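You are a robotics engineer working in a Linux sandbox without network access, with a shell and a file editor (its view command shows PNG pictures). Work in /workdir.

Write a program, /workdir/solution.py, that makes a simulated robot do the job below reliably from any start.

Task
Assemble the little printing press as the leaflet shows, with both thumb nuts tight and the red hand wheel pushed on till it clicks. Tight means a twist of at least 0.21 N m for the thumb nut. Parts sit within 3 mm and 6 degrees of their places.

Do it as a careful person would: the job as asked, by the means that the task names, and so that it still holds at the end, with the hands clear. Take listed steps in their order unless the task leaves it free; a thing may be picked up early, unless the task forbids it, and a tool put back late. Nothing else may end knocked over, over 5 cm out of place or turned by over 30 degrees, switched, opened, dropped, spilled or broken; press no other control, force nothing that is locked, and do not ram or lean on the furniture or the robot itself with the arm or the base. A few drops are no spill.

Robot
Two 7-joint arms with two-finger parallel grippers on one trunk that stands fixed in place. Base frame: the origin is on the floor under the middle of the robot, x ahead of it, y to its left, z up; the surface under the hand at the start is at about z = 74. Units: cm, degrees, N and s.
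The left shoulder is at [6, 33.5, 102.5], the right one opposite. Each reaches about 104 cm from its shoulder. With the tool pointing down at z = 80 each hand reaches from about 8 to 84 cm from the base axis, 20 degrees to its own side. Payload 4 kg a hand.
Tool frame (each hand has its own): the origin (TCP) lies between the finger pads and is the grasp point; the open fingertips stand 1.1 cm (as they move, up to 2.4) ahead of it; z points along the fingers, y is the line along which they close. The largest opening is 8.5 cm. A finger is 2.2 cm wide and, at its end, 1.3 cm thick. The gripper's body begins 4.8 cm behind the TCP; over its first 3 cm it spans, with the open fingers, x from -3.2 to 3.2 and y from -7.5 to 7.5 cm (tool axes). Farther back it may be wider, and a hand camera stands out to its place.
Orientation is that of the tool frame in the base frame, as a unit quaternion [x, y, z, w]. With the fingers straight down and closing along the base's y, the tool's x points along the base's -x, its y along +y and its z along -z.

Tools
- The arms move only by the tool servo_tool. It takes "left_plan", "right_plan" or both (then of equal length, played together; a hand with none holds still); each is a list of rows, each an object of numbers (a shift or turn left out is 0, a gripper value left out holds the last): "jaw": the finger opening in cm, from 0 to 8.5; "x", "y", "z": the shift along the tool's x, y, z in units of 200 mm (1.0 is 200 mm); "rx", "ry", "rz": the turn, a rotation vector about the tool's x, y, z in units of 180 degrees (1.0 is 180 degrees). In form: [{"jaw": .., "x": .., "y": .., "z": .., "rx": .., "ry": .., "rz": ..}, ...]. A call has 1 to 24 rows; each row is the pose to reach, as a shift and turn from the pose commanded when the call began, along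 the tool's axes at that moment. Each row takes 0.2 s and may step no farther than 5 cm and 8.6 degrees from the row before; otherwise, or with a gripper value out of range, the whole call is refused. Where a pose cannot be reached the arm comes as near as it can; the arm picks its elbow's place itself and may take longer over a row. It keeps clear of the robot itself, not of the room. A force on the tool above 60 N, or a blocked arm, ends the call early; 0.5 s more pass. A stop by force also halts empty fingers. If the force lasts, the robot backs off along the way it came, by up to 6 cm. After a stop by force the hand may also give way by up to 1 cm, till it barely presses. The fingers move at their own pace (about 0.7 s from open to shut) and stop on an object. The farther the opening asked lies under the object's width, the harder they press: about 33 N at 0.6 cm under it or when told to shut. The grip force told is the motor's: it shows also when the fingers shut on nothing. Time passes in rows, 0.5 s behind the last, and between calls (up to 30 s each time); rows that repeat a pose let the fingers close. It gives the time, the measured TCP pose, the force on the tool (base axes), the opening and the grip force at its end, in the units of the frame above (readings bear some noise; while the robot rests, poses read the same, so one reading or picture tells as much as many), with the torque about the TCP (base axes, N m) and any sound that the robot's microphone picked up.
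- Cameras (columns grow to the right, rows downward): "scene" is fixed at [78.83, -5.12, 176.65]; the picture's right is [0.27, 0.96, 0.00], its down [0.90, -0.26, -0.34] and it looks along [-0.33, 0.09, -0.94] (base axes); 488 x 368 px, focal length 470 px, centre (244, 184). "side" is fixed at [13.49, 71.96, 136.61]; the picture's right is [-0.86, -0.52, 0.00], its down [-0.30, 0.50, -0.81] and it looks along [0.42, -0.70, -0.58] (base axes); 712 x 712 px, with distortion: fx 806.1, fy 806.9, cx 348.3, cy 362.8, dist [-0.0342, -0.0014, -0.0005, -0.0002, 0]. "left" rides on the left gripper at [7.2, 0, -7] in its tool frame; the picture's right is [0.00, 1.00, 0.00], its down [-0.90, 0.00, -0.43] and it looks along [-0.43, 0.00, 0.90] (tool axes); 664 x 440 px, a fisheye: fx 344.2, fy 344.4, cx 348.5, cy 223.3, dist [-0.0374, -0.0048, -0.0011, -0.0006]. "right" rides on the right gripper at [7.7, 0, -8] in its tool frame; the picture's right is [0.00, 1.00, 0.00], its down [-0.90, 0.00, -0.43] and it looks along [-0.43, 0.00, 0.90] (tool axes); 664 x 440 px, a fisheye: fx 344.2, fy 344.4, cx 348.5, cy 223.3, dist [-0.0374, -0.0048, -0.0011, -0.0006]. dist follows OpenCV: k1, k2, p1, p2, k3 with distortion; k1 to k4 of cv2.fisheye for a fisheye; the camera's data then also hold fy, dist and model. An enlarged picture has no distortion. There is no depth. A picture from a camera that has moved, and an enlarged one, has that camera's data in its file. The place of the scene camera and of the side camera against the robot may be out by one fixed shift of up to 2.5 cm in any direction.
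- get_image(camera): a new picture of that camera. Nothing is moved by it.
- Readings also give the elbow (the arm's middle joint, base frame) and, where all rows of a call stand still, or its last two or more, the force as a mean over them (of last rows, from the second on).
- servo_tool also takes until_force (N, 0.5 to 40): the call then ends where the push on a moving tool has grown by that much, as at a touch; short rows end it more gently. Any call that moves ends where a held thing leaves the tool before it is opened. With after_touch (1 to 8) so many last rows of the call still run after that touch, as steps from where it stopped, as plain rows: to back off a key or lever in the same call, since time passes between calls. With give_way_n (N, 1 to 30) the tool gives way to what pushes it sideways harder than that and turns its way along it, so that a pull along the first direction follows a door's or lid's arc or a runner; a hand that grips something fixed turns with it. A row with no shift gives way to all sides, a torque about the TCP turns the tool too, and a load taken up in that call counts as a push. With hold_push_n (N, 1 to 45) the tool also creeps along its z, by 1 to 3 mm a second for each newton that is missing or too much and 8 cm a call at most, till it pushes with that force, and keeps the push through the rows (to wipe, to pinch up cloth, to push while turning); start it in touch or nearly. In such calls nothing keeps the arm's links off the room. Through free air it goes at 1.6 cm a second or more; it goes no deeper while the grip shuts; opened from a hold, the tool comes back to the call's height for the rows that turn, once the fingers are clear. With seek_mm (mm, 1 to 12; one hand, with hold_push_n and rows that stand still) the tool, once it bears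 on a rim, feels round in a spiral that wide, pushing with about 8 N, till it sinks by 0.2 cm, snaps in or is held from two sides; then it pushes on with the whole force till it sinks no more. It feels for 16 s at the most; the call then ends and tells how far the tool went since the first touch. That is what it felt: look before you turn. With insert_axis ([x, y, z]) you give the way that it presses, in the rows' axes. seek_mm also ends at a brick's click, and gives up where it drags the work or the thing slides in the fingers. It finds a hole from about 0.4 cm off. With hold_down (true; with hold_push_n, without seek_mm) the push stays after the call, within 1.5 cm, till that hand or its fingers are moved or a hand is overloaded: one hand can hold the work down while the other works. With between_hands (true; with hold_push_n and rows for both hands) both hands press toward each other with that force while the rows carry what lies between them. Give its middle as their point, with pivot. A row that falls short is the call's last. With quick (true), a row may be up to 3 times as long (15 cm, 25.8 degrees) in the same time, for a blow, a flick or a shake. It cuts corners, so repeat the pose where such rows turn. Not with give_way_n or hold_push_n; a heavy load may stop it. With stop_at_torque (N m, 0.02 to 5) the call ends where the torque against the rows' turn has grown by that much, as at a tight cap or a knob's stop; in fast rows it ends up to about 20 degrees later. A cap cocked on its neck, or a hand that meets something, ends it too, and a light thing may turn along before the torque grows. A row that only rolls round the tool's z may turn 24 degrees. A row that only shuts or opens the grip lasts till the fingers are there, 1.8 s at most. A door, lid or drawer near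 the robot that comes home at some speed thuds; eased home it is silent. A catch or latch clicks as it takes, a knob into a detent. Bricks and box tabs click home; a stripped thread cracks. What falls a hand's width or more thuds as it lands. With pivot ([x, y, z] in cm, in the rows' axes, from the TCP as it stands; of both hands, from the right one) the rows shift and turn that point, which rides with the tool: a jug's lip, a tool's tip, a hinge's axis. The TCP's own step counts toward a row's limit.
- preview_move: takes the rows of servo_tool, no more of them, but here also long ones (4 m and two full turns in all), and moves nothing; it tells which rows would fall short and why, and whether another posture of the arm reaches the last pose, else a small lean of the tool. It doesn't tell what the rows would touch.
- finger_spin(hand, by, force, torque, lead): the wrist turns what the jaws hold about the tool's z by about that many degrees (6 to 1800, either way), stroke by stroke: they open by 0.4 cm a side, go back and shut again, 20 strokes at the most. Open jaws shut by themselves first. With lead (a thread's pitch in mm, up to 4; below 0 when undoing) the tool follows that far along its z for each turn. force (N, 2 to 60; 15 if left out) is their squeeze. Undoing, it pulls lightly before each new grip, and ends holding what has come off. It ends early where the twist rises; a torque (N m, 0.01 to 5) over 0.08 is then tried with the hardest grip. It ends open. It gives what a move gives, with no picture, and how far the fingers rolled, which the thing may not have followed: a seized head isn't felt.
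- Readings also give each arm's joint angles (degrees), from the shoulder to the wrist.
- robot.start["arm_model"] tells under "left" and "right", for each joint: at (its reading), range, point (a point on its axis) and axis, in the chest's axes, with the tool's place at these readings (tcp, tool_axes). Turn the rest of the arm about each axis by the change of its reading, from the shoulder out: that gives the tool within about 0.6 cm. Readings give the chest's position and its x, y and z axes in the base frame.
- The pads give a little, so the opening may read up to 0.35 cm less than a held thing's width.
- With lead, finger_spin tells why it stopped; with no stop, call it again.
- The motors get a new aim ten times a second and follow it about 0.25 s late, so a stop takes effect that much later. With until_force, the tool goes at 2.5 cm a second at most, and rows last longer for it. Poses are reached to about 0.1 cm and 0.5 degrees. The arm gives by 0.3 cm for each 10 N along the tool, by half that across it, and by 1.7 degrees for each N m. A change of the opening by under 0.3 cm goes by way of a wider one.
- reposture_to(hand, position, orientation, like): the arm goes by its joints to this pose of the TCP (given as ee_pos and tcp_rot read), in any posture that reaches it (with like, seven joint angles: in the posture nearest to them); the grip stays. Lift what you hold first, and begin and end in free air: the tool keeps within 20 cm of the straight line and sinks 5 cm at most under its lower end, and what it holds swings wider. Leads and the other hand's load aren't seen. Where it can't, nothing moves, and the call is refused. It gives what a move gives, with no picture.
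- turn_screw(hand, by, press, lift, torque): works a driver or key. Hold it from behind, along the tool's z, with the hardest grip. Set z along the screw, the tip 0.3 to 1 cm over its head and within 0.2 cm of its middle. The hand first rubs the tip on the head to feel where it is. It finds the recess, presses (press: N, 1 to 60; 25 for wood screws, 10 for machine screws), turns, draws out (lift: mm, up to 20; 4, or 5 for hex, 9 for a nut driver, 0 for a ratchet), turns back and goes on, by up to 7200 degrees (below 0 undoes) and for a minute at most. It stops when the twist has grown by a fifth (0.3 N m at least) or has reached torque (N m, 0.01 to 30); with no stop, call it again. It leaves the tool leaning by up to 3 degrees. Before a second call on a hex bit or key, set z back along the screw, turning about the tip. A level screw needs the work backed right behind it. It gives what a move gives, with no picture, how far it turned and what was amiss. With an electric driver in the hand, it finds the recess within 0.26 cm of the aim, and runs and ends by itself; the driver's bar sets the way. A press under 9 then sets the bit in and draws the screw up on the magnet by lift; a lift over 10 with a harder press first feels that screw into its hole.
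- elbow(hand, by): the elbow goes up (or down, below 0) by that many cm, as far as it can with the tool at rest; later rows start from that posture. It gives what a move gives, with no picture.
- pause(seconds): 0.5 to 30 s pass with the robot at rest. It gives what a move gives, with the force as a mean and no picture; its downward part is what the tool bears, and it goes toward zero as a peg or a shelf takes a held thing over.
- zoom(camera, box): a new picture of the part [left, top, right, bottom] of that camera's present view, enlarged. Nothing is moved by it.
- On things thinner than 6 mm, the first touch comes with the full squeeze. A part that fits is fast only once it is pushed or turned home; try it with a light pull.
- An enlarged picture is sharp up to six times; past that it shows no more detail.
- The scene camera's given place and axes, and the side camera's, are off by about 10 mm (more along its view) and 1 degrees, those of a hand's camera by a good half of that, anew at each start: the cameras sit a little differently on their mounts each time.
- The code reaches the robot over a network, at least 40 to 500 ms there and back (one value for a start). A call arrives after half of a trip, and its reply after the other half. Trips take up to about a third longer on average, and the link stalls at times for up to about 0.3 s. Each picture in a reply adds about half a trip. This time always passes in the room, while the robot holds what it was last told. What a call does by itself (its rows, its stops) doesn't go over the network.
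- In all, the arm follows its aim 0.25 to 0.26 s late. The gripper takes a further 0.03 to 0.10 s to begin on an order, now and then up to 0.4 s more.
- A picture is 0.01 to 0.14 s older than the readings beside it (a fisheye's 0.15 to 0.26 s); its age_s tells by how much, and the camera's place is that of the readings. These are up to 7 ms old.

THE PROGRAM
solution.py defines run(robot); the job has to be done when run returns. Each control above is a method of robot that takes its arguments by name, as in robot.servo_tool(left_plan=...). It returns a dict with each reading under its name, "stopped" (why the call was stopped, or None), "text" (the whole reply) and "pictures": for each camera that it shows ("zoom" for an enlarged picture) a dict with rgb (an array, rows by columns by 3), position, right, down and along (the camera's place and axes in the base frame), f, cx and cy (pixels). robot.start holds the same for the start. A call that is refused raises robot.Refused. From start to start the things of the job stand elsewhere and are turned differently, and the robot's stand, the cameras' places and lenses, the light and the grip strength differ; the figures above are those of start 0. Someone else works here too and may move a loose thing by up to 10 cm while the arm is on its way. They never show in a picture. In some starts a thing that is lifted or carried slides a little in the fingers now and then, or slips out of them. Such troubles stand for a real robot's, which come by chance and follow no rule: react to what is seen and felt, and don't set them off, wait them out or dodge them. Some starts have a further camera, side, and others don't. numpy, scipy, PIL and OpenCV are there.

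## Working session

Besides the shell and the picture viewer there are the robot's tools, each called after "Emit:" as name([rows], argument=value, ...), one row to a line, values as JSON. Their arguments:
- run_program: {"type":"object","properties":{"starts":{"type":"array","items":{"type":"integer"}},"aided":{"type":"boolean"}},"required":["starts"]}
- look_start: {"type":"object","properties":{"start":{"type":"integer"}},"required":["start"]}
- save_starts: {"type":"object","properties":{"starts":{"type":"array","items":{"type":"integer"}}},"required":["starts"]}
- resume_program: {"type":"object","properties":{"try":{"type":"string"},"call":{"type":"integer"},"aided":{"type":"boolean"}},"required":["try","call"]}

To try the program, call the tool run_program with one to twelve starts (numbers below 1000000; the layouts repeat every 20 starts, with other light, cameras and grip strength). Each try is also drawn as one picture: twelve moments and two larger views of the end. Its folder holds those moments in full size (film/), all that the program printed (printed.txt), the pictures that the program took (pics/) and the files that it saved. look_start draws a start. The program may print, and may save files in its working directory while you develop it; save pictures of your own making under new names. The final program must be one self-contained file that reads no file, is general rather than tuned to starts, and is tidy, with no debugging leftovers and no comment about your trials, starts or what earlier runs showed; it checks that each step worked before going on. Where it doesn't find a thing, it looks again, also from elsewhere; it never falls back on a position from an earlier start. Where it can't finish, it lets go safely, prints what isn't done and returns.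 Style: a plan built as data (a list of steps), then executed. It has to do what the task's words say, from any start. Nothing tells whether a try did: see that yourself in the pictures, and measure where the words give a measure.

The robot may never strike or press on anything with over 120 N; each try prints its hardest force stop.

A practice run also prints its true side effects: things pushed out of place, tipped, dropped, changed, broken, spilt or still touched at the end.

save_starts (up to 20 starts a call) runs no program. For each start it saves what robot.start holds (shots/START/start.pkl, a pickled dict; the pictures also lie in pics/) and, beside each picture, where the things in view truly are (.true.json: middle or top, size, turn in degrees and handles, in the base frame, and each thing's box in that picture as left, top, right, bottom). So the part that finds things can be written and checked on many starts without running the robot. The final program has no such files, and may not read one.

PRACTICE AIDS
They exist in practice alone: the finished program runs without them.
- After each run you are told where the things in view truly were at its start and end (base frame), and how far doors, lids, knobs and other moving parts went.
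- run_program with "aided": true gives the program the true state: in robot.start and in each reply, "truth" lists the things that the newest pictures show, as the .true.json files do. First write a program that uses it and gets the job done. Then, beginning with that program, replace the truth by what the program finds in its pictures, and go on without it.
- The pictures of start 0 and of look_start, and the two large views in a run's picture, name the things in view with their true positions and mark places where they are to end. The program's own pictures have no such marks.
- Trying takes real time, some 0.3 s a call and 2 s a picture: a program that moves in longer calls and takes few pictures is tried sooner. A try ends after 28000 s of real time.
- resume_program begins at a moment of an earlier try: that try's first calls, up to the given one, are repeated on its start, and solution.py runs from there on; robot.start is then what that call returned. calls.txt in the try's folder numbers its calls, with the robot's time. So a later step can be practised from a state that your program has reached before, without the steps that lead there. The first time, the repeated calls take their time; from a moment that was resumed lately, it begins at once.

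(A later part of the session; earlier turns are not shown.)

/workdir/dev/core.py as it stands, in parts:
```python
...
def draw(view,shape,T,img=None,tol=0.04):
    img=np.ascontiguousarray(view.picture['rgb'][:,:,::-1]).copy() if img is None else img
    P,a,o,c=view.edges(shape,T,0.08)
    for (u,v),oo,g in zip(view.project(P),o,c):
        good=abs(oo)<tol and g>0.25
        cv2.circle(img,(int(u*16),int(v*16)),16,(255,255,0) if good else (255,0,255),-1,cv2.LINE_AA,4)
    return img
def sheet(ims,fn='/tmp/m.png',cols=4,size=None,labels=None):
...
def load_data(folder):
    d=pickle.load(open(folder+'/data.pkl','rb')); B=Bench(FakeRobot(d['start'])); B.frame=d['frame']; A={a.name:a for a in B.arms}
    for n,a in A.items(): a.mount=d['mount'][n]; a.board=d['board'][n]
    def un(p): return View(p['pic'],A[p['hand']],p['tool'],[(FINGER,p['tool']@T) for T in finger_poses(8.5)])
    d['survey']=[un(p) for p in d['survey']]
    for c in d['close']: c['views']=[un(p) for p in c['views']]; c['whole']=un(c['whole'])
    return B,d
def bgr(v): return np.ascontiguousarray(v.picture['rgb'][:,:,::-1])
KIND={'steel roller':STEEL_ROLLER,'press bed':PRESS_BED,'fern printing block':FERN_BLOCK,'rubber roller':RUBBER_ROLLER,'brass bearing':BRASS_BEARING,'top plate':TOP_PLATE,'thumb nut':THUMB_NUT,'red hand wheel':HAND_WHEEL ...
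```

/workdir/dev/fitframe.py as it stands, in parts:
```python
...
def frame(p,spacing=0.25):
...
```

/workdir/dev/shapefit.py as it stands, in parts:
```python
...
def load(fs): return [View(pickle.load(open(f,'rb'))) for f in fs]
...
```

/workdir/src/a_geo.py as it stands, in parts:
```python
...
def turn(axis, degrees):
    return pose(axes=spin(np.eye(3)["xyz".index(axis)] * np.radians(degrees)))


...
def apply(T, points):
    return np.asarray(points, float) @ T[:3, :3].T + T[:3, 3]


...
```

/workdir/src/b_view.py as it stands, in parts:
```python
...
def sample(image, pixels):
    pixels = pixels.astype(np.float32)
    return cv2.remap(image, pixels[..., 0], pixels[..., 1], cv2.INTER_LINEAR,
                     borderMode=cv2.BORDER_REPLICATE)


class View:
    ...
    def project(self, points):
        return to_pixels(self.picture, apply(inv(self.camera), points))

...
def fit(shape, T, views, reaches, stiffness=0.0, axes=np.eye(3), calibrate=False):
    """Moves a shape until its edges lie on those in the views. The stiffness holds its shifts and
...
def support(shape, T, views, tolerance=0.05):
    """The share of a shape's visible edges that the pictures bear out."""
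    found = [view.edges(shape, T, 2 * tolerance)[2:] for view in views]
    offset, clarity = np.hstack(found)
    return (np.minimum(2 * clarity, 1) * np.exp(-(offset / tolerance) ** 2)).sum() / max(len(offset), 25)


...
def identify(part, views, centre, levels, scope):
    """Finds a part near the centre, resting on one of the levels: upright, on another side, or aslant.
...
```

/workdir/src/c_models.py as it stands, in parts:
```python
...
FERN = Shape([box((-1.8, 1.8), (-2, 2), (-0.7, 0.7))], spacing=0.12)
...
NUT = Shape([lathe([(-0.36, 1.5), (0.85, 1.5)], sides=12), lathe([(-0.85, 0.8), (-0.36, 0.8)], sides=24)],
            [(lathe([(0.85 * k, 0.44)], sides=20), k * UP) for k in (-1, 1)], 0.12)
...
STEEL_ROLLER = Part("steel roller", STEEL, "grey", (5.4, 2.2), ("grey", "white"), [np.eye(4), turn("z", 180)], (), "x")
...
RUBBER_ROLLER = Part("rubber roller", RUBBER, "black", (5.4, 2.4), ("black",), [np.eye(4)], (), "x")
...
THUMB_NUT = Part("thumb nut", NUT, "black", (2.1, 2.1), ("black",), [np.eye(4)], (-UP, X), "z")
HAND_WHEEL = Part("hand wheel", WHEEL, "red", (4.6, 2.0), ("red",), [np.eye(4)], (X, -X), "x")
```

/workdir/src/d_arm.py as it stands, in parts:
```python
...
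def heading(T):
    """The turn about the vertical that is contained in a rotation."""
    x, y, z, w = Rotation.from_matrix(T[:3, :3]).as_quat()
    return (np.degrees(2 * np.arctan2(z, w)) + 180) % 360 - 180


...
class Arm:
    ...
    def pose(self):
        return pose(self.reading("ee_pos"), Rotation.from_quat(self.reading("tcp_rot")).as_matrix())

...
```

```bash
cd /workdir; cat src/e_bench.py dev/build.sh dev/hook.py dev/core.py dev/collect.py
```

```text
# --------------------------------------------------------------------------------------- the bench

BOARD_LEVEL = 74.6
CALIBRATION_VIEWS = ((-90, 52), (-90, 2), (-180, 25), (-25, 25), (-60, 45), (-135, 10))


class Bench:
    """What is known about the work on the table, and the ways of looking at it."""

    def __init__(self, robot):
        readings = dict(robot.start)
        self.robot, self.arms = robot, [Arm(robot, name, readings) for name in ("left", "right")]
        self.frame = self.leaflet = self.active = None
        self.seated = []
        self.terrain = Terrain(BOARD_LEVEL)

    @property
    def press(self):
        """The frame and the parts seated in it, as shapes with their poses."""
        return [(FRAME, self.frame)] + [(part.shape, self.frame @ T) for part, T in self.seated]

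    def remap(self):
        self.terrain = Terrain(self.frame[2, 3], self.press + ([(LEAFLET, self.leaflet)] if self.leaflet is not None else []))

    @property
    def floor(self):
        """The height above which no loose part reaches."""
        return BOARD_LEVEL + 7.5

    def way(self, arm, goal, opening=8.5, load=np.zeros((0, 3)), start=None):
        return arm.way(goal, self.terrain, np.r_[hand_points(opening), load], self.floor, start)

    def park(self, arm):
        for x, z, yaw in product((32, 40), (104, 112), (-90, -140, -40)):
            way = self.way(arm, shift(x, 46 * arm.side, z) @ turn("z", yaw * arm.side) @ DOWN)
            if way:
                return arm.travel(way[0])
        raise Setback(f"the {arm.name} arm finds no way aside")

    def use(self, arm):
        """Gives the room over the table to one arm."""
        if self.active is not arm:
            self.park(next(other for other in self.arms if other is not arm))
            self.active = arm

    def visit(self, arm, goals):
        """Takes the open hand to the first of the goals that is free and within reach."""
        self.use(arm)
        for goal in goals:
            if self.terrain.clears(apply(goal, hand_points(8.5)), 1.5, 1.0) and arm.reaches(goal):
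                way = self.way(arm, goal)
                if way:
                    arm.travel(way[0], 8.5)
                    return True
        return False

    def spot_frame(self):
        """Where the largest green thing stands, first in the pictures at hand, then in new ones."""
        def spots(view):
            return [blob for blob in blobs(view, is_deep_green(view.rgb), BOARD_LEVEL + 2, 1.0) if blob[0] > 90]

        found = [spot for arm in self.arms for spot in spots(arm.view_of(arm.lens))]
        for arm, x, y in product(self.arms, (40, 55), (10, 35)):
            if not found and self.overlook(arm, x, y * arm.side):
                found = spots(arm.look())
        if not found:
            raise Setback("the press frame is not to be seen")
        self.frame = shift(*np.median([middle[:2] for _, middle in found], axis=0), BOARD_LEVEL)
        self.remap()

    def overlook(self, arm, x, y):
        target = np.array([x, y, BOARD_LEVEL])
        return self.visit(arm, (arm.aimed(target, -UP, height, yaw * arm.side, 13)
                                for height in (43, 37, 31) for yaw in (0, -15, 15, -30, 180)))

    def calibrate(self, arm):
        """Finds where the arm's camera really sits, from views of the frame from several sides."""
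        views, seen = [], []
        for yaw, pitch in CALIBRATION_VIEWS:
            yaw *= arm.side
            centre = apply(self.frame, (0, 0, 3))
            sight = apply(turn("z", yaw) @ turn("y", -pitch), -UP)
            if not self.visit(arm, (arm.aimed(centre, sight, distance, yaw, pitch + 7) for distance in (29, 34))):
                continue
            view = arm.look(centre, 13.5 if views else 16)
            T, score = frame_in(view, self.frame)
            if score > 0.55:
                views.append(view)
                seen.append(T)
                self.frame = shift(*T[:2, 3], BOARD_LEVEL) @ turn("z", heading(T))
            if len(views) < 4:
                continue
            equations = np.vstack([np.c_[np.eye(3), -view.camera[:3, :3]] for view in views])
            solution = np.linalg.lstsq(equations, np.hstack([T[:3, 3] for T in seen]), rcond=None)[0]
            arm.mount = arm.stated_mount @ pose(solution[3:])
            T = fit(FRAME, pose(solution[:3], self.frame[:3, :3]), views,
                    (0.5, 0.4, 0.3, 0.2, 0.12, 0.08, 0.06), calibrate=True)
            print(arm.name, T[:3, 3].round(3), np.degrees(rotvec(T)).round(2), (inv(arm.stated_mount) @ arm.mount)[:3, 3].round(2),
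                  [round(support(FRAME, T, [view]), 2) for view in views])
            if min(support(FRAME, T, [view]) for view in views) > 0.5:
                arm.board = np.median([board_colour(view, T) for view in views], axis=0)
                self.frame = T
                return self.remap()
            arm.mount = arm.stated_mount
        raise Setback(f"the {arm.name} camera could not be calibrated")

    def close_views(self, arm, target, radius, bodies=()):
        """Two enlarged pictures of a place from different sides, and a whole picture of its surroundings."""
        rim = target + lathe([(0, min(radius, 3.0))], sides=8)
        sights = [apply(turn("z", yaw) @ turn("y", lean), -UP) for lean in (18, 30) for yaw in range(0, 360, 45)]
        hidden = [FRAME.hides(apply(inv(self.frame), target - 25 * sight), apply(inv(self.frame), rim)).sum()
                  for sight in sights]
        views, whole = [], None
        for _ in range(2):
            goals = []
            for (sight, loss), farther, swing in product(zip(sights, hidden), (0, 6, 14), (0, 45, -45, 90, -90, 180)):
                if all(sight @ unit(target - view.eye) < np.cos(np.radians(30)) for view in views):
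                    yaw = heading(arm.pose @ DOWN) + swing
                    ahead = np.degrees(np.arcsin(apply(turn("z", -yaw), sight)[0]))
                    goal = arm.aimed(target, sight, 20 + radius * 0.7 + farther, yaw, np.clip(ahead + 8, 8, 35))
                    cost = 3 * loss + farther + abs(swing) / 20 + 0.1 * apart(goal, arm.pose) + 40 * (1 + sight[2])
                    goals.append((cost, goal))
            if not self.visit(arm, (goal for _, goal in sorted(goals, key=lambda pair: pair[0]))):
                raise Setback(f"the {arm.name} arm cannot look there")
            views.append(arm.look(target, radius + 2.5, bodies))
            whole = whole or arm.look()
        return views, whole

#!/bin/bash
# build.sh [extra.py] ; REPLAY="('folder',n)" optional; CLEAN=1 for the bare program
cd /workdir
if [ -n "$CLEAN" ]; then cat src/[a-z]_*.py > solution.py; exit; fi
{ cat src/[a-z]_*.py; [ -n "$1" ] && cat $1; echo "REPLAY=${REPLAY:-None}"; cat dev/hook.py; } > solution.py

# ---- development harness
import pickle as _pk, traceback as _tb, time as _tm, glob as _gl, json as _js
class _Log:
    def __init__(s, robot, replay=None):
        s.r, s.Refused, s.start, s.log, s.n, s.replay = robot, robot.Refused, robot.start, [], 0, []
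        if replay:
            folder, count = replay
            start, log = _pk.load(open(folder + '/log.pkl', 'rb'))
            s.start, s.replay, s.folder = start, log[:count], folder
    def __getattr__(s, name):
        def call(**kw):
            s.n += 1
            if s.n <= len(s.replay):
                n0, k0, r = s.replay[s.n - 1]
                assert n0 == name, (s.n, n0, name)
                s.log.append((name, kw, r))
                return dict(r, pictures={c: dict(p, rgb=cv2.imdecode(p['rgb'], 1)) for c, p in r['pictures'].items()})
            r = getattr(s.r, name)(**kw)
            s.log.append((name, kw, dict(r, pictures={c: dict(p, rgb=cv2.imencode('.png', p['rgb'])[1]) for c, p in r['pictures'].items()})))
            return r
        return call
_run = run
def run(robot):
    global LOG
    LOG = _Log(robot, REPLAY)
    t0 = _tm.time()
    try: _run(LOG)
    except Exception: print(_tb.format_exc())
    finally:
        print('calls', LOG.n, 'real', round(_tm.time() - t0), 'cpu', round(_tm.process_time()))
        _pk.dump((LOG.start, LOG.log), open('log.pkl', 'wb'))
import os,glob,pickle,json,sys
os.environ.setdefault('OPENBLAS_NUM_THREADS','1')
for f in sorted(glob.glob('/workdir/src/[a-z]_*.py')): exec(compile(open(f).read(),f,'exec'))
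def draw(view,shape,T,img=None,tol=0.04):
    img=np.ascontiguousarray(view.picture['rgb'][:,:,::-1]).copy() if img is None else img
    P,a,o,c=view.edges(shape,T,0.08)
    for (u,v),oo,g in zip(view.project(P),o,c):
        good=abs(oo)<tol and g>0.25
        cv2.circle(img,(int(u*16),int(v*16)),16,(255,255,0) if good else (255,0,255),-1,cv2.LINE_AA,4)
    return img
def sheet(ims,fn='/tmp/m.png',cols=4,size=None,labels=None):
    ims=[cv2.resize(i,(size,int(size*i.shape[0]/i.shape[1])),interpolation=cv2.INTER_AREA) if size else i.copy() for i in ims]
    h=max(i.shape[0] for i in ims); w=max(i.shape[1] for i in ims)
    M=np.zeros(((len(ims)+cols-1)//cols*h,cols*w,3),np.uint8)
    for k,i in enumerate(ims):
        if i.ndim==2: i=np.dstack([i]*3)
        M[k//cols*h:k//cols*h+i.shape[0],k%cols*w:k%cols*w+i.shape[1]]=i
        if labels: cv2.putText(M,str(labels[k]),(k%cols*w+3,k//cols*h+14),0,0.5,(255,0,255),1,cv2.LINE_AA)
    cv2.imwrite(fn,M)
class FakeRobot:
    def __init__(s,start): s.start=start
def truth_of(s):
    th={}
    for f in glob.glob(f'/workdir/shots/{s}/pics/*.true.json'):
        for t in json.load(open(f))['things']: th[(t['name'],tuple(t['centre']))]=t
    return list(th.values())
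def load_data(folder):
    d=pickle.load(open(folder+'/data.pkl','rb')); B=Bench(FakeRobot(d['start'])); B.frame=d['frame']; A={a.name:a for a in B.arms}
    for n,a in A.items(): a.mount=d['mount'][n]; a.board=d['board'][n]
    def un(p): return View(p['pic'],A[p['hand']],p['tool'],[(FINGER,p['tool']@T) for T in finger_poses(8.5)])
    d['survey']=[un(p) for p in d['survey']]
    for c in d['close']: c['views']=[un(p) for p in c['views']]; c['whole']=un(c['whole'])
    return B,d
def bgr(v): return np.ascontiguousarray(v.picture['rgb'][:,:,::-1])
KIND={'steel roller':STEEL_ROLLER,'press bed':PRESS_BED,'fern printing block':FERN_BLOCK,'rubber roller':RUBBER_ROLLER,'brass bearing':BRASS_BEARING,'top plate':TOP_PLATE,'thumb nut':THUMB_NUT,'red hand wheel':HAND_WHEEL}
def run(robot):
    B=Bench(robot); out={'survey':[],'close':[]}
    def pack(v): return dict(pic=v.picture,hand=v.arm.name,tool=v.tool)
    import pickle
    try:
        B.spot_frame(); print('spot',B.frame[:3,3])
        rng=np.random.default_rng(0)
        truth={(t['name'],tuple(t['centre'])):t for t in robot.start['truth']}
        for arm in B.arms:
            B.calibrate(arm); print(arm.board, arm.readings['t'])
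            B.leaflet=shift(B.frame[0,3]+21.4,B.frame[1,3],74); B.remap()
            for y in (10,32):
                if B.overlook(arm,B.frame[0,3]+1,B.frame[1,3]+y*arm.side): out['survey'].append(pack(arm.look()))
                else: print('no overlook',arm.name,y)
            for t in truth.values():
                c=np.array(t['centre']); nm=t['name'].split()[-1]
                if nm in('frame','board','leaflet') or (c[1]-B.frame[1,3])*arm.side<0: continue
                rad=np.hypot(*sorted(t['size'])[1:])/2; hint=c+np.r_[rng.normal(0,.4,2),0]
                try: views,whole=B.close_views(arm,hint,rad)
                except Setback as e: print(t['name'],c,e); continue
                out['close'].append(dict(truth=t,hint=hint,views=[pack(v) for v in views],whole=pack(whole)))
                print(t['name'],c,arm.readings['t'],arm.joints)
    finally:
        out.update(frame=B.frame,truth=list(truth.values()),mount={a.name:a.mount for a in B.arms},board={a.name:getattr(a,'board',None) for a in B.arms},start=robot.start)
        pickle.dump(out,open('data.pkl','wb'))
```

View /workdir/start0/pics/000_scene.png

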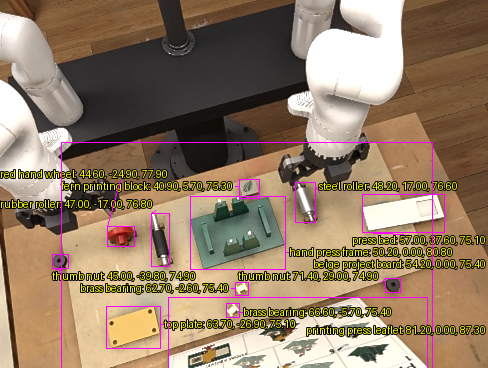

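View /workdir/start0/pics/000_side.png

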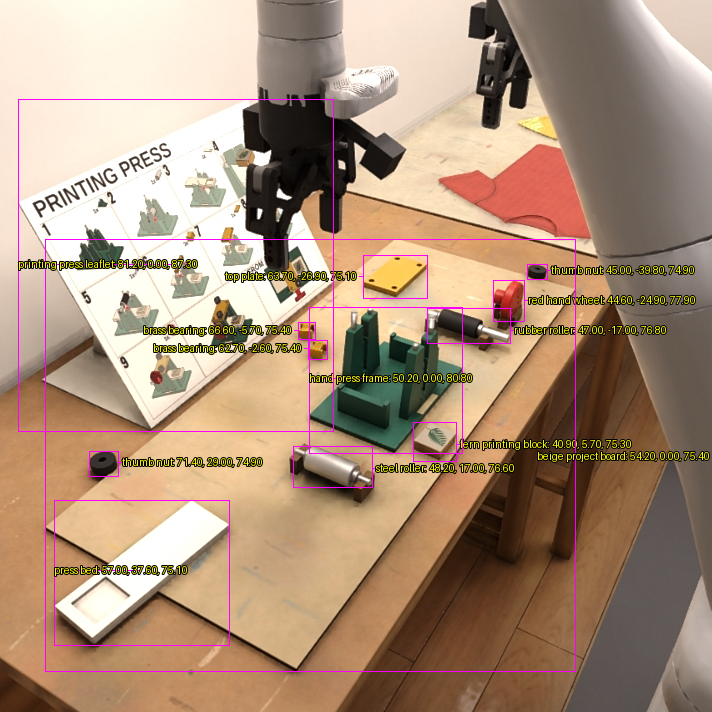

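```bash
cd /workdir; cat dev/lib1.py dev/expb.py; ls runs/010_start100 runs/009_start0; python3 -c "
import json
d=json.load(open('shots/0/pics/000_scene.true.json')) if 0 else None
import glob
for f in glob.glob('shots/0/pics/*.true.json')[:1]:
    for t in json.load(open(f))['things']: print(t)
"
```

```text
import numpy as np, cv2, pickle, time
from scipy.spatial.transform import Rotation as Rot
def Rz(d): return Rot.from_euler('z',d,degrees=True)
def Ry(d): return Rot.from_euler('y',d,degrees=True)
def Rx(d): return Rot.from_euler('x',d,degrees=True)
DOWN=Rot.from_quat([0,1,0,0])
def rodr(v): return cv2.Rodrigues(np.asarray(v,float))[0]
class Kin:
    def __init__(s,start,hand):
        m=start['arm_model'][hand]
        C=np.array(start['chest axes']).T; c=np.array(start['chest position'])
        s.at=np.array(m['at']); s.lo,s.hi=np.array(m['range']).T
        s.pt=np.array(m['point'])@C.T+c; s.ax=np.array(m['axis'])@C.T; s.ax/=np.linalg.norm(s.ax,axis=1)[:,None]
        s.tcp=C@m['tcp']+c; s.R=Rot.from_matrix(C@np.array(m['tool_axes']).T).as_matrix()
    def fk(s,q):
        R=np.eye(3); t=np.zeros(3); P=[];A=[]
        for i in range(7):
            P.append(R@s.pt[i]+t); A.append(R@s.ax[i])
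            r=rodr(s.ax[i]*np.radians(q[i]-s.at[i]))
            t=t+R@(s.pt[i]-r@s.pt[i]); R=R@r
        p=R@s.tcp+t; P=np.array(P);A=np.array(A)
        J=np.vstack([np.cross(A,p-P).T/30,A.T])
        return p,R@s.R,J,P
    def ik(s,q,p,R,it=8):
        q=np.array(q,float)
        for _ in range(it):
            a,B,J,P=s.fk(q)
            e=np.r_[(p-a)/30,Rot.from_matrix(R@B.T).as_rotvec()]
            if np.abs(e).max()<1e-4: break
            q+=np.degrees(J.T@np.linalg.solve(J@J.T+1e-4*np.eye(6),e))
        return q,np.abs(e).max()
class Arm:
    def __init__(s,robot,name,st):
        s.r=robot; s.n=name; s.st=st; s.kin=Kin(st['first'],name)
    @property
    def last(s): return s.st['last']
    @property
    def p(s): return np.array(s.last[s.n+'_ee_pos'],float)
    @property
    def R(s): return Rot.from_quat(s.last[s.n+'_tcp_rot'])
    @property
    def q(s): return np.array(s.last[s.n+'_joint angles'],float)
    @property
    def F(s): return np.array(s.last[s.n+'_ft_force'],float)
    @property
    def T(s): return np.array(s.last[s.n+'_torque'],float)
    @property
    def gap(s): return s.last[s.n+'_finger_gap']
    def path(s,p,R,way,step,turn):
        D=R*s.R.inv(); qd=D.as_quat(); yaw=np.degrees(2*np.arctan2(qd[2],qd[3])); yaw=(yaw+180)%360-180
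        sw=(Rz(-yaw)*D).as_rotvec()
        if way: yaw-=360*np.sign(yaw)
        n=max(1,int(np.ceil(max(np.linalg.norm(p-s.p)/step,np.hypot(yaw,np.degrees(np.linalg.norm(sw)))/turn))))
        return [(s.p+(p-s.p)*f,Rz(yaw*f)*Rot.from_rotvec(sw*f)*s.R) for f in np.arange(1,n+1)/n]
    def sim(s,path):
        q=s.q; worst=999
        for p,R in path:
            q,e=s.kin.ik(q,p,R.as_matrix())
            worst=min(worst,np.minimum(q-s.kin.lo,s.kin.hi-q).min(),999 if e<2e-3 else -100)
        return worst,q
    def call(s,name,**kw):
        r=getattr(s.r,name)(**kw)
        if 't' in r: s.st['last']=r
        return r
    def rows(s,path,jaw=None):
        out=[]; Ri=s.R.inv()
        for p,R in path:
            d=Ri.apply(p-s.p)/20; rv=(Ri*R).as_rotvec()/np.pi
            row=dict(zip(('x','y','z','rx','ry','rz'),map(float,np.r_[d,rv])))
            if jaw is not None: row['jaw']=float(jaw)
            out.append(row)
        return out
    def go(s,p=None,R=None,jaw=None,step=4.,turn=7.5,hold=0,force=False,**kw):
        p=s.p if p is None else np.array(p,float); R=s.R if R is None else R
        path=s.path(p,R,0,step,turn); w,q=s.sim(path)
        if w<8:
            p2=s.path(p,R,1,step,turn); w2,q2=s.sim(p2)
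            if w2>w+3: path,w,q=p2,w2,q2
        if w<0 and not force:
            print('UNREACHABLE',s.n,p,w,np.round(q)); return None
        while path:
            part,path=path[:20],path[20:]
            rows=s.rows(part,jaw)
            if not path: rows+=[rows[-1]]*hold
            r=s.call('servo_tool',**{s.n+'_plan':rows},**kw)
            if r['stopped']: print('stopped:',r['stopped']); break
        s.pred=q
        return r
    def jaw(s,w):
        return s.call('servo_tool',**{s.n+'_plan':[{'jaw':float(w)}]})
def arms(robot,first=None):
    st={'first':first or robot.start,'last':robot.start}
    return Arm(robot,'left',st),Arm(robot,'right',st)
def save(name,pic):
    cv2.imwrite(name+'.png',pic['rgb'][:,:,::-1]); pickle.dump(pic,open(name+'.pkl','wb'))
def project(pic,P):
    P=np.atleast_2d(P)-pic['position']
    X=P@pic['right']; Y=P@pic['down']; Z=P@pic['along']
    if pic.get('model')=='fisheye':
        r=np.hypot(X,Y); th=np.arctan2(r,Z); k=pic['dist']
        td=th*(1+k[0]*th**2+k[1]*th**4+k[2]*th**6+k[3]*th**8); s=td/np.maximum(r,1e-9)
        return np.c_[pic['cx']+pic['f']*X*s,pic['cy']+pic['fy']*Y*s]
    x=X/Z;y=Y/Z
    if pic.get('model')=='radial':
        k1,k2,p1,p2,k3=pic['dist']; r2=x*x+y*y; g=1+k1*r2+k2*r2**2+k3*r2**3
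        x,y=x*g+2*p1*x*y+p2*(r2+2*x*x),y*g+p1*(r2+2*y*y)+2*p2*x*y
    return np.c_[pic['cx']+pic['f']*x,pic['cy']+pic.get('fy',pic['f'])*y]
def zoom_at(robot,pic,cam,P,half):
    u,v=project(pic,np.array(P,float))[0]
    H,W=pic['rgb'].shape[:2]
    u=np.clip(u,half,W-half); v=np.clip(v,half,H-half)
    return robot.zoom(camera=cam,box=[int(x) for x in (u-half,v-half,u+half,v+half)])['pictures']['zoom']
def look_pose(target,dist,yaw,pitch,aim=0):
    """pitch: lean of the line of sight from straight down; aim: how far above the picture's middle the target is"""
    R=Rz(yaw)*Ry(25.5-pitch-aim)*DOWN
    al=(Rz(yaw)*Ry(-pitch)).apply([0,0,-1])
    cam=np.array(target,float)-al*dist
    return cam-R.apply([7.7,0,-8]),R
def snap(robot,A,name,targets=(),full=True):
    r=A.call('pause',seconds=0.5)
    pic=robot.get_image(camera=A.n)['pictures'][A.n]
    rd={k:v for k,v in r.items() if k not in('pictures','text')}
    pic['rd']=rd; pic['hand']=A.n
    save(name,pic)
    for k,(P,half) in enumerate(targets):
        q=zoom_at(robot,pic,A.n,P,half); q['rd']=rd; q['hand']=A.n; save(f'{name}_z{k}',q)
    print(name,A.p,np.round(A.R.inv().apply(pic['position']-A.p),3),A.q,np.round(A.q-A.pred))
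def tip(w): return 2.4-5.72*(0.9947-np.sqrt(1-(w/11.44-0.1028)**2))
F0=np.array([50.2,0,74.6])
def rep(A,tag):
    r=A.last; print(f"{tag:10s}",round(r['t'],1),A.n,A.p.tolist(),'F',A.F,'T',A.T,'gap',A.gap,r[A.n+'_grip_force'],(r['stopped'] or '')[:300],[ (k,v) for k,v in r.items() if not k.startswith(('left','right','chest')) and k not in('t','text','pictures','stopped','truth')] or '')
def fine(A,p,R):
    A.go(p,R,hold=1)
    for _ in range(2):
        if np.abs(A.p-p).max()>0.025 or np.degrees((A.R.inv()*R).magnitude())>0.15: A.go(p,R,hold=1)
def pick(A,p,yaw,w,name):
    R=Rz(yaw)*DOWN; p=np.array(p,float)
    A.go(np.r_[A.p[:2],max(A.p[2],97)])
    A.go(np.r_[p[:2],97],R,jaw=min(8.5,w+1.6))
    A.go(p+[0,0,4],R,hold=1); snap(A.r,A,name+'_pre',[(p-[0,0,2],130)])
    fine(A,p+[0,0,2.5],R)
    A.go(p,R,step=.5,until_force=5,hold=1); rep(A,'at')
    A.jaw(0); rep(A,'shut')
    A.go(p+[0,0,4],R,step=1.5,hold=1); rep(A,'up'); snap(A.r,A,name+'_held',[(A.p-[0,0,2],130)])
    A.go(np.r_[p[:2],97],R)
def place(A,p,yaw,w,name,above,B=None):
    R=Rz(yaw)*DOWN; p=F0+p
    A.go(np.r_[p[:2],97],R)
    fine(A,p+[0,0,above],R); rep(A,'above'); snap(A.r,A,name+'_over',[(A.p-[0,0,2],130)])
    if B: snap(A.r,B,name+'_oth',[(A.p-[0,0,1],90)])
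    while A.p[2]>p[2]+0.6:
        z=max(p[2]+0.4,A.p[2]-2.)
        r=A.go(np.r_[p[:2],z],R,step=.2,until_force=4); rep(A,'down')
        if r['stopped']: break
    r=A.go(p-[0,0,.5],R,step=.06,until_force=4); rep(A,'touch'); print('   rel',A.p-p)
    A.call('pause',seconds=1); rep(A,'rest')
    if B: snap(A.r,B,name+'_oth2',[(A.p+[0,0,2],130)])
def release(A,w):
    A.jaw(w+1.0); rep(A,'open')
    A.go(A.p+[0,0,3],step=1); A.go(np.r_[A.p[:2],99])
def watch(A,sg):
    p,Q=look_pose(F0+[0,0,8],36,-90 if sg>0 else -270,60,0); A.go(np.r_[p[:2],100],Q); A.go(p,Q); A.pred=A.q
runs/009_start0:
calls.txt
film
film.png
pics
printed.txt
solution.py
wheel_held.pkl
wheel_held.png
wheel_held_z0.pkl
wheel_held_z0.png
wheel_oth.pkl
wheel_oth.png
wheel_oth10.pkl
wheel_oth10.png
wheel_oth10_z0.pkl
wheel_oth10_z0.png
wheel_oth14.pkl
wheel_oth14.png
wheel_oth14_z0.pkl
wheel_oth14_z0.png
wheel_oth18.pkl
wheel_oth18.png
wheel_oth18_z0.pkl
wheel_oth18_z0.png
wheel_oth22.pkl
wheel_oth22.png
wheel_oth22_z0.pkl
wheel_oth22_z0.png
wheel_oth26.pkl
wheel_oth26.png
wheel_oth26_z0.pkl
wheel_oth26_z0.png
wheel_oth30.pkl
wheel_oth30.png
wheel_oth30_z0.pkl
wheel_oth30_z0.png
wheel_oth6.pkl
wheel_oth6.png
wheel_oth6_z0.pkl
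wheel_oth6_z0.png
wheel_oth_z0.pkl
wheel_oth_z0.png
wheel_over.pkl
wheel_over.png
wheel_over_z0.pkl
wheel_over_z0.png
wheel_pre.pkl
wheel_pre.png
wheel_pre_z0.pkl
wheel_pre_z0.png

runs/010_start100:
calls.txt
data.pkl
film
film.png
log.pkl
pics
printed.txt
solution.py
{'name': 'steel roller', 'centre': [48.2, 17.0, 76.6], 'size': [2.8, 2.8, 10.0], 'yaw': -90.0, 'tilt': 90, 'foot_top_z': [75.0, 78.2], 'box': [293, 446, 372, 487]}
{'name': 'rubber roller', 'centre': [47.0, -17.0, 76.8], 'size': [2.8, 2.8, 12.4], 'yaw': -90.0, 'tilt': 90, 'foot_top_z': [75.2, 78.4], 'box': [427, 308, 510, 343]}
{'name': 'press bed', 'centre': [57.0, 37.6, 75.1], 'size': [17.6, 5.6, 1.1], 'yaw': 83.0, 'tilt': 0, 'foot_top_z': [74.6, 75.7], 'box': [54, 500, 229, 645]}
{'name': 'fern printing block', 'centre': [40.9, 5.7, 75.3], 'size': [4.0, 3.6, 1.4], 'yaw': 87.0, 'tilt': 0, 'foot_top_z': [74.6, 76.0], 'box': [413, 422, 456, 461]}
{'name': 'brass bearing', 'centre': [62.7, -2.6, 75.4], 'size': [2.0, 2.1, 1.6], 'yaw': -170.0, 'tilt': 0, 'foot_top_z': [74.6, 76.2], 'box': [308, 340, 327, 359]}
{'name': 'brass bearing', 'centre': [66.6, -5.7, 75.4], 'size': [2.0, 2.1, 1.6], 'yaw': 23.0, 'tilt': 0, 'foot_top_z': [74.6, 76.2], 'box': [298, 322, 315, 339]}
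{'name': 'top plate', 'centre': [63.7, -26.9, 75.1], 'size': [5.8, 10.4, 1.0], 'yaw': 0.0, 'tilt': 0, 'foot_top_z': [74.6, 75.6], 'box': [363, 255, 427, 298]}
{'name': 'thumb nut', 'centre': [71.4, 29.0, 74.9], 'size': [3.0, 3.0, 1.7], 'yaw': -129.0, 'tilt': 3, 'foot_top_z': [73.9, 75.8], 'box': [89, 451, 118, 476]}
{'name': 'thumb nut', 'centre': [45.0, -39.8, 74.9], 'size': [3.0, 3.0, 1.7], 'yaw': -16.0, 'tilt': 4, 'foot_top_z': [73.9, 75.9], 'box': [527, 264, 547, 279]}
{'name': 'red hand wheel', 'centre': [44.6, -24.9, 77.9], 'size': [5.8, 5.8, 3.2], 'yaw': -90.0, 'tilt': 90, 'foot_top_z': [75.0, 80.8], 'box': [493, 280, 524, 321]}
{'name': 'hand press frame', 'centre': [50.2, 0.0, 80.8], 'size': [19.0, 12.0, 12.4], 'yaw': -90.0, 'tilt': 0, 'foot_top_z': [74.6, 86.9], 'box': [309, 307, 462, 453]}
{'name': 'beige project board', 'centre': [54.2, 0.0, 75.4], 'size': [78.0, 32.0, 2.8], 'yaw': -90.0, 'tilt': 0, 'foot_top_z': [74.0, 76.8], 'box': [45, 239, 575, 671]}
{'name': 'printing press leaflet', 'centre': [81.2, 0.0, 87.3], 'size': [42.0, 19.3, 26.5], 'yaw': -90.0, 'tilt': 0, 'foot_top_z': [74.0, 100.5], 'box': [18, 99, 333, 431]}
```

```bash
cd /workdir; cat > dev/t_ident.py <<'EOF'
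import sys,time
exec(open('/workdir/dev/core.py').read())
from multiprocessing import Pool
def job(s):
    B,d=load_data(f'/workdir/runs/010_start{s}'); out=[];ims=[]
    for c in d['close']:
        t=c['truth']; part=KIND[t['name']]
        if len(sys.argv)>1 and sys.argv[1] not in t['name']: continue
        t0=time.time()
        lv=[B.frame[2,3],B.frame[2,3]-0.6]
        if part in (STEEL_ROLLER,): lv=[B.frame[2,3]+0.6]
        if part in (RUBBER_ROLLER,): lv=[B.frame[2,3]+0.8]
        if part in (HAND_WHEEL,): lv=[B.frame[2,3]+0.4]
        T,sc=identify(part,c['views'],c['hint'],lv,1.5)
        tilt=np.degrees(np.arccos(abs(T[2,2]).clip(0,1)))
        out.append(f"{s} {t['name'][-12:]:12s} sc {sc:.2f} sup {support(part.shape,T,c['views']):.2f} err {(T[:3,3]-t['centre']).round(2)} tilt {tilt:.0f}/{t['tilt']} yaw {heading(T):.0f}/{t['yaw']} {time.time()-t0:.1f}s")
        ims+=[draw(v,part.shape,T) for v in c['views']]
    return out,ims
if __name__=='__main__':
    S=[100,101,102,103,104,105,108,109,112,116]
    with Pool(2) as p: R=p.map(job,S)
    L=[l for o,_ in R for l in o]
    for l in sorted(L,key=lambda l:l[4:16]): print(l)
    pickle.dump(R,open('/tmp/ident.pkl','wb'))
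EOF
time python3 dev/t_ident.py
```

```text
100 d hand wheel sc 0.76 sup 0.76 err [-0.03 -0.04 -0.06] tilt 3/90 yaw 0/-90.0 0.6s
101 d hand wheel sc 0.78 sup 0.78 err [-0.02 -0.09 -0.04] tilt 5/90 yaw 0/-90.0 0.7s
102 d hand wheel sc 0.84 sup 0.84 err [-0.03 -0.07 -0.01] tilt 0/90 yaw 0/-90.0 0.8s
103 d hand wheel sc 0.70 sup 0.70 err [-0.01 -0.01  0.01] tilt 1/90 yaw 0/-90.0 0.7s
104 d hand wheel sc 0.81 sup 0.81 err [ 0.08 -0.07  0.02] tilt 4/90 yaw 0/-90.0 0.7s
105 d hand wheel sc 0.86 sup 0.86 err [-0.05  0.04  0.  ] tilt 1/90 yaw -0/-90.0 0.7s
108 d hand wheel sc 0.80 sup 0.80 err [-0.01  0.04  0.01] tilt 3/90 yaw -0/-90.0 0.6s
109 d hand wheel sc 0.86 sup 0.86 err [ 0.01 -0.04  0.03] tilt 2/90 yaw 0/-90.0 0.7s
112 d hand wheel sc 0.72 sup 0.72 err [-0.02 -0.08  0.12] tilt 2/90 yaw 0/-90.0 0.6s
116 d hand wheel sc 0.83 sup 0.83 err [-0.05  0.03  0.06] tilt 1/90 yaw 0/-90.0 0.7s
100 inting block sc 0.73 sup 0.73 err [-0.03  0.02 -0.05] tilt 2/0 yaw 177/87.0 0.8s
101 inting block sc 0.82 sup 0.82 err [-0.02 -0.02  0.03] tilt 1/0 yaw 84/-7.0 0.5s
102 inting block sc 0.74 sup 0.74 err [-0.    0.02 -0.14] tilt 3/0 yaw 33/-57.0 0.8s
103 inting block sc 0.80 sup 0.80 err [ 0.04  0.01 -0.03] tilt 1/0 yaw 60/150.0 0.8s
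104 inting block sc 0.80 sup 0.80 err [ 0.06 -0.01 -0.03] tilt 2/0 yaw 91/-179.0 0.7s
105 inting block sc 0.72 sup 0.72 err [ 0.01 -0.07  0.01] tilt 4/0 yaw 160/-110.0 0.7s
108 inting block sc 0.77 sup 0.77 err [-0.03 -0.   -0.08] tilt 2/0 yaw 98/8.0 0.5s
109 inting block sc 0.70 sup 0.70 err [-0.02  0.01 -0.06] tilt 2/0 yaw 173/83.0 0.8s
112 inting block sc 0.79 sup 0.79 err [-0.01  0.01 -0.  ] tilt 1/0 yaw 116/26.0 0.5s
116 inting block sc 0.70 sup 0.70 err [ 0.01  0.   -0.05] tilt 2/0 yaw 166/-104.0 0.6s
100 press bed    sc 0.88 sup 0.88 err [-0.05  0.02  0.  ] tilt 0/0 yaw 173/83.0 1.0s
101 press bed    sc 0.82 sup 0.82 err [-0.06  0.01  0.09] tilt 3/3 yaw -171/98.0 0.6s
102 press bed    sc 0.81 sup 0.81 err [-0.04  0.01 -0.06] tilt 0/0 yaw 37/-52.0 1.1s
103 press bed    sc 0.79 sup 0.79 err [-0.01  0.01  0.04] tilt 1/0 yaw 0/-90.0 1.0s
104 press bed    sc 0.82 sup 0.82 err [0.01 0.06 0.06] tilt 1/0 yaw -14/-104.0 0.9s
105 press bed    sc 0.86 sup 0.86 err [-0.01 -0.    0.07] tilt 0/0 yaw 163/73.0 0.8s
108 press bed    sc 0.79 sup 0.79 err [-0.02 -0.01 -0.08] tilt 0/0 yaw 29/-61.0 0.7s
109 press bed    sc 0.83 sup 0.83 err [-0.01  0.05  0.02] tilt 0/0 yaw -0/-90.0 0.8s
112 press bed    sc 0.82 sup 0.82 err [-0.03  0.04 -0.01] tilt 0/0 yaw 0/-89.0 0.7s
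116 press bed    sc 0.76 sup 0.76 err [-0.01 -0.03  0.05] tilt 0/0 yaw 170/80.0 0.8s
100 rass bearing sc 0.73 sup 0.73 err [-0.    0.07 -0.07] tilt 2/0 yaw 100/-170.0 1.0s
100 rass bearing sc 0.74 sup 0.74 err [-0.02  0.07 -0.03] tilt 1/0 yaw 113/23.0 0.9s
101 rass bearing sc 0.63 sup 0.63 err [-0.04  0.    0.12] tilt 1/0 yaw 30/-61.0 0.6s
101 rass bearing sc 0.75 sup 0.75 err [-0.02 -0.04  0.  ] tilt 2/0 yaw 48/-42.0 0.7s
102 rass bearing sc 0.76 sup 0.76 err [ 0.03 -0.01  0.02] tilt 1/0 yaw 28/-62.0 0.9s
102 rass bearing sc 0.62 sup 0.62 err [-0.05 -0.02  0.08] tilt 1/0 yaw 121/31.0 0.9s
103 rass bearing sc 0.71 sup 0.71 err [0.01 0.03 0.1 ] tilt 2/0 yaw 107/-163.0 0.7s
103 rass bearing sc 0.73 sup 0.73 err [-0.01 -0.02  0.05] tilt 0/0 yaw 153/-117.0 0.8s
104 rass bearing sc 0.69 sup 0.69 err [0.04 0.03 0.01] tilt 1/0 yaw 123/-147.0 0.7s
104 rass bearing sc 0.72 sup 0.72 err [0.08 0.06 0.12] tilt 2/0 yaw 99/-171.0 0.8s
105 rass bearing sc 0.70 sup 0.70 err [-0.01  0.02  0.01] tilt 2/0 yaw 145/-125.0 0.8s
105 rass bearing sc 0.73 sup 0.73 err [-0.06 -0.01  0.05] tilt 0/0 yaw 56/-34.0 0.7s
108 rass bearing sc 0.75 sup 0.75 err [-0.03 -0.03 -0.01] tilt 1/0 yaw 118/-153.0 0.6s
108 rass bearing sc 0.74 sup 0.74 err [ 0.04 -0.02  0.09] tilt 40/39 yaw 172/-97.0 4.7s
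109 rass bearing sc 0.76 sup 0.76 err [-0.03  0.01 -0.01] tilt 34/34 yaw 31/-62.0 5.4s
109 rass bearing sc 0.76 sup 0.76 err [0.01 0.05 0.05] tilt 1/0 yaw 29/119.0 0.7s
112 rass bearing sc 0.77 sup 0.77 err [-0.    0.03 -0.04] tilt 2/0 yaw 45/135.0 0.8s
112 rass bearing sc 0.69 sup 0.69 err [-0.01 -0.01  0.  ] tilt 1/0 yaw 161/-110.0 0.8s
116 rass bearing sc 0.64 sup 0.64 err [-0.01 -0.02 -0.01] tilt 1/0 yaw 4/94.0 0.9s
116 rass bearing sc 0.65 sup 0.65 err [-0.05 -0.02 -0.02] tilt 1/0 yaw 155/-115.0 0.8s
100 steel roller sc 0.73 sup 0.73 err [-0.03 -0.04 -0.  ] tilt 3/90 yaw -180/-90.0 1.1s
101 steel roller sc 0.70 sup 0.70 err [ 0.02 -0.05  0.14] tilt 3/90 yaw -180/-90.0 0.8s
102 steel roller sc 0.74 sup 0.74 err [-0.03 -0.03 -0.01] tilt 5/90 yaw 180/-90.0 1.1s
103 steel roller sc 0.72 sup 0.72 err [ 0.01 -0.03  0.09] tilt 8/90 yaw -180/-90.0 1.0s
104 steel roller sc 0.73 sup 0.73 err [-0.02 -0.02  0.01] tilt 1/90 yaw -0/-90.0 0.8s
105 steel roller sc 0.72 sup 0.72 err [ 0.02 -0.05  0.06] tilt 10/90 yaw 180/-90.0 0.8s
108 steel roller sc 0.70 sup 0.70 err [-0.   -0.05 -0.09] tilt 3/90 yaw -180/-90.0 0.7s
109 steel roller sc 0.74 sup 0.74 err [-0.  0.  0.] tilt 4/90 yaw -0/-90.0 0.6s
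112 steel roller sc 0.73 sup 0.73 err [-0.02 -0.03 -0.01] tilt 1/90 yaw -180/-90.0 0.6s
116 steel roller sc 0.72 sup 0.72 err [-0.02 -0.03  0.02] tilt 5/90 yaw 180/-90.0 0.8s
100 thumb nut    sc 0.85 sup 0.85 err [ 0.02  0.04 -0.06] tilt 3/3 yaw 6/-129.0 0.7s
100 thumb nut    sc 0.83 sup 0.83 err [-0.06 -0.02 -0.02] tilt 5/4 yaw -2/-16.0 0.7s
101 thumb nut    sc 0.78 sup 0.78 err [0.02 0.04 0.16] tilt 2/0 yaw 14/-32.0 0.5s
101 thumb nut    sc 0.83 sup 0.83 err [-0.01 -0.01  0.04] tilt 1/0 yaw 5/-10.0 0.7s
102 thumb nut    sc 0.77 sup 0.77 err [ 0.01 -0.02  0.04] tilt 0/0 yaw 31/16.0 0.7s
102 thumb nut    sc 0.78 sup 0.78 err [-0.02 -0.02  0.09] tilt 2/0 yaw 37/-158.0 0.7s
103 thumb nut    sc 0.82 sup 0.82 err [0.02 0.02 0.06] tilt 3/0 yaw 24/-171.0 0.5s
103 thumb nut    sc 0.79 sup 0.79 err [-0.02 -0.01  0.15] tilt 1/0 yaw 37/-8.0 0.7s
104 thumb nut    sc 0.74 sup 0.74 err [0.08 0.01 0.17] tilt 1/0 yaw -0/-108.0 0.5s
104 thumb nut    sc 0.74 sup 0.74 err [0.07 0.01 0.17] tilt 1/0 yaw 26/101.0 0.6s
105 thumb nut    sc 0.81 sup 0.81 err [ 0.02 -0.04  0.08] tilt 2/0 yaw 14/121.0 0.5s
105 thumb nut    sc 0.79 sup 0.79 err [-0.05 -0.02  0.11] tilt 0/0 yaw -12/124.0 0.6s
108 thumb nut    sc 0.85 sup 0.85 err [-0.06 -0.03 -0.05] tilt 37/38 yaw -15/5.0 2.3s
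108 thumb nut    sc 0.79 sup 0.79 err [0.01 0.01 0.1 ] tilt 1/0 yaw 1/46.0 0.4s
109 thumb nut    sc 0.74 sup 0.74 err [-0.03  0.03  0.06] tilt 0/0 yaw 6/-128.0 0.6s
109 thumb nut    sc 0.76 sup 0.76 err [0.03 0.03 0.11] tilt 2/0 yaw 2/-104.0 0.6s
112 thumb nut    sc 0.78 sup 0.78 err [-0.02  0.02  0.02] tilt 1/0 yaw 4/49.0 0.5s
112 thumb nut    sc 0.81 sup 0.81 err [-0.04 -0.   -0.03] tilt 41/40 yaw 70/150.0 2.3s
116 thumb nut    sc 0.66 sup 0.66 err [-0.12 -0.02 -0.09] tilt 16/26 yaw 31/-102.0 0.6s
116 thumb nut    sc 0.80 sup 0.80 err [-0.03 -0.02  0.11] tilt 1/0 yaw 14/-61.0 0.6s
100 top plate    sc 0.75 sup 0.75 err [-0.04  0.01 -0.06] tilt 0/0 yaw 90/0.0 0.9s
101 top plate    sc 0.90 sup 0.90 err [-0.03  0.01 -0.03] tilt 0/0 yaw 174/84.0 0.6s
102 top plate    sc 0.88 sup 0.88 err [-0.03 -0.02  0.04] tilt 0/0 yaw 12/102.0 0.8s
103 top plate    sc 0.59 sup 0.59 err [ 0.   -0.03  0.11] tilt 0/0 yaw 55/145.0 1.8s
104 top plate    sc 0.86 sup 0.86 err [0.09 0.   0.01] tilt 0/0 yaw 99/-171.0 0.8s
105 top plate    sc 0.90 sup 0.90 err [-0.04 -0.04  0.01] tilt 1/0 yaw 99/9.0 0.8s
108 top plate    sc 0.88 sup 0.88 err [-0.01  0.02  0.06] tilt 0/0 yaw 137/-133.0 0.6s
109 top plate    sc 0.89 sup 0.89 err [0.03 0.03 0.03] tilt 0/0 yaw 60/150.0 0.7s
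112 top plate    sc 0.67 sup 0.67 err [0.04 0.   0.03] tilt 0/0 yaw 65/155.0 0.5s
116 top plate    sc 0.93 sup 0.93 err [-0.03 -0.01  0.  ] tilt 0/0 yaw 21/-70.0 0.7s
100 ubber roller sc 0.82 sup 0.82 err [ 1.16 -0.03 -0.05] tilt 13/90 yaw 0/-90.0 1.3s
101 ubber roller sc 0.82 sup 0.82 err [ 1.17 -0.05 -0.  ] tilt 14/90 yaw 0/-90.0 0.9s
102 ubber roller sc 0.79 sup 0.79 err [ 1.19 -0.05  0.03] tilt 40/90 yaw 0/-90.0 1.3s
103 ubber roller sc 0.72 sup 0.72 err [ 1.21 -0.03  0.1 ] tilt 12/90 yaw 0/-90.0 1.2s
104 ubber roller sc 0.83 sup 0.83 err [ 1.27 -0.03  0.06] tilt 3/90 yaw 0/-90.0 1.1s
105 ubber roller sc 0.79 sup 0.79 err [ 1.16 -0.09  0.04] tilt 9/90 yaw -0/-90.0 1.0s
108 ubber roller sc 0.71 sup 0.71 err [ 1.23 -0.04  0.11] tilt 5/90 yaw -0/-90.0 0.8s
109 ubber roller sc 0.75 sup 0.75 err [1.22 0.   0.12] tilt 40/90 yaw -0/-90.0 0.9s
112 ubber roller sc 0.72 sup 0.72 err [ 1.17 -0.01  0.09] tilt 9/90 yaw 0/-90.0 0.8s
116 ubber roller sc 0.82 sup 0.82 err [ 1.19 -0.08  0.09] tilt 7/90 yaw 0/-90.0 1.1s
real	0m52.615s
user	1m33.814s
sys	0m3.155s
```

```bash
cd /workdir; cat > /tmp/v1.py <<'EOF'
exec(open('/workdir/dev/core.py').read())
ims=[];nut=[]
for s in [100,101,102,103,104,105,108,109,112,116]:
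    B,d=load_data(f'/workdir/runs/010_start{s}')
    for c in d['close']:
        t=c['truth']
        if 'fern' in t['name']:
            T=pose(t['centre'])@turn('z',t['yaw']+90); T=fit(FERN,T,c['views'],(.2,.12,.08,.06))
            g=np.mgrid[-2.2:2.2:0.03,-2.2:2.2:0.03]; P=apply(T,np.dstack([g[0],g[1],0*g[0]+0.7]))
            v=c['views'][0]; im=sample(v.rgb,v.project(P)); 
            board=v.arm.board
            r,gg,b=np.moveaxis(np.log(im+8),-1,0); gr=gg-r; gr-=np.median(gr[20:-20,20:-20])
            ims+=[im[:,:,::-1].astype(np.uint8),np.clip(gr*800+60,0,255).astype(np.uint8)]
        if 'nut' in t['name'] and t['tilt']>20:
            T,sc=identify(THUMB_NUT,c['views'],c['hint'],[74.6,74],1.5)
            for v in c['views']:
                im=(255*(bgr(v)/255.)**0.55).astype(np.uint8); nut.append(draw(v,NUT,T,im))
sheet(ims,'/tmp/m.png',cols=8); sheet(nut,'/tmp/n.png',cols=3)
EOF
python3 /tmp/v1.py
```

```text
(no output)
```

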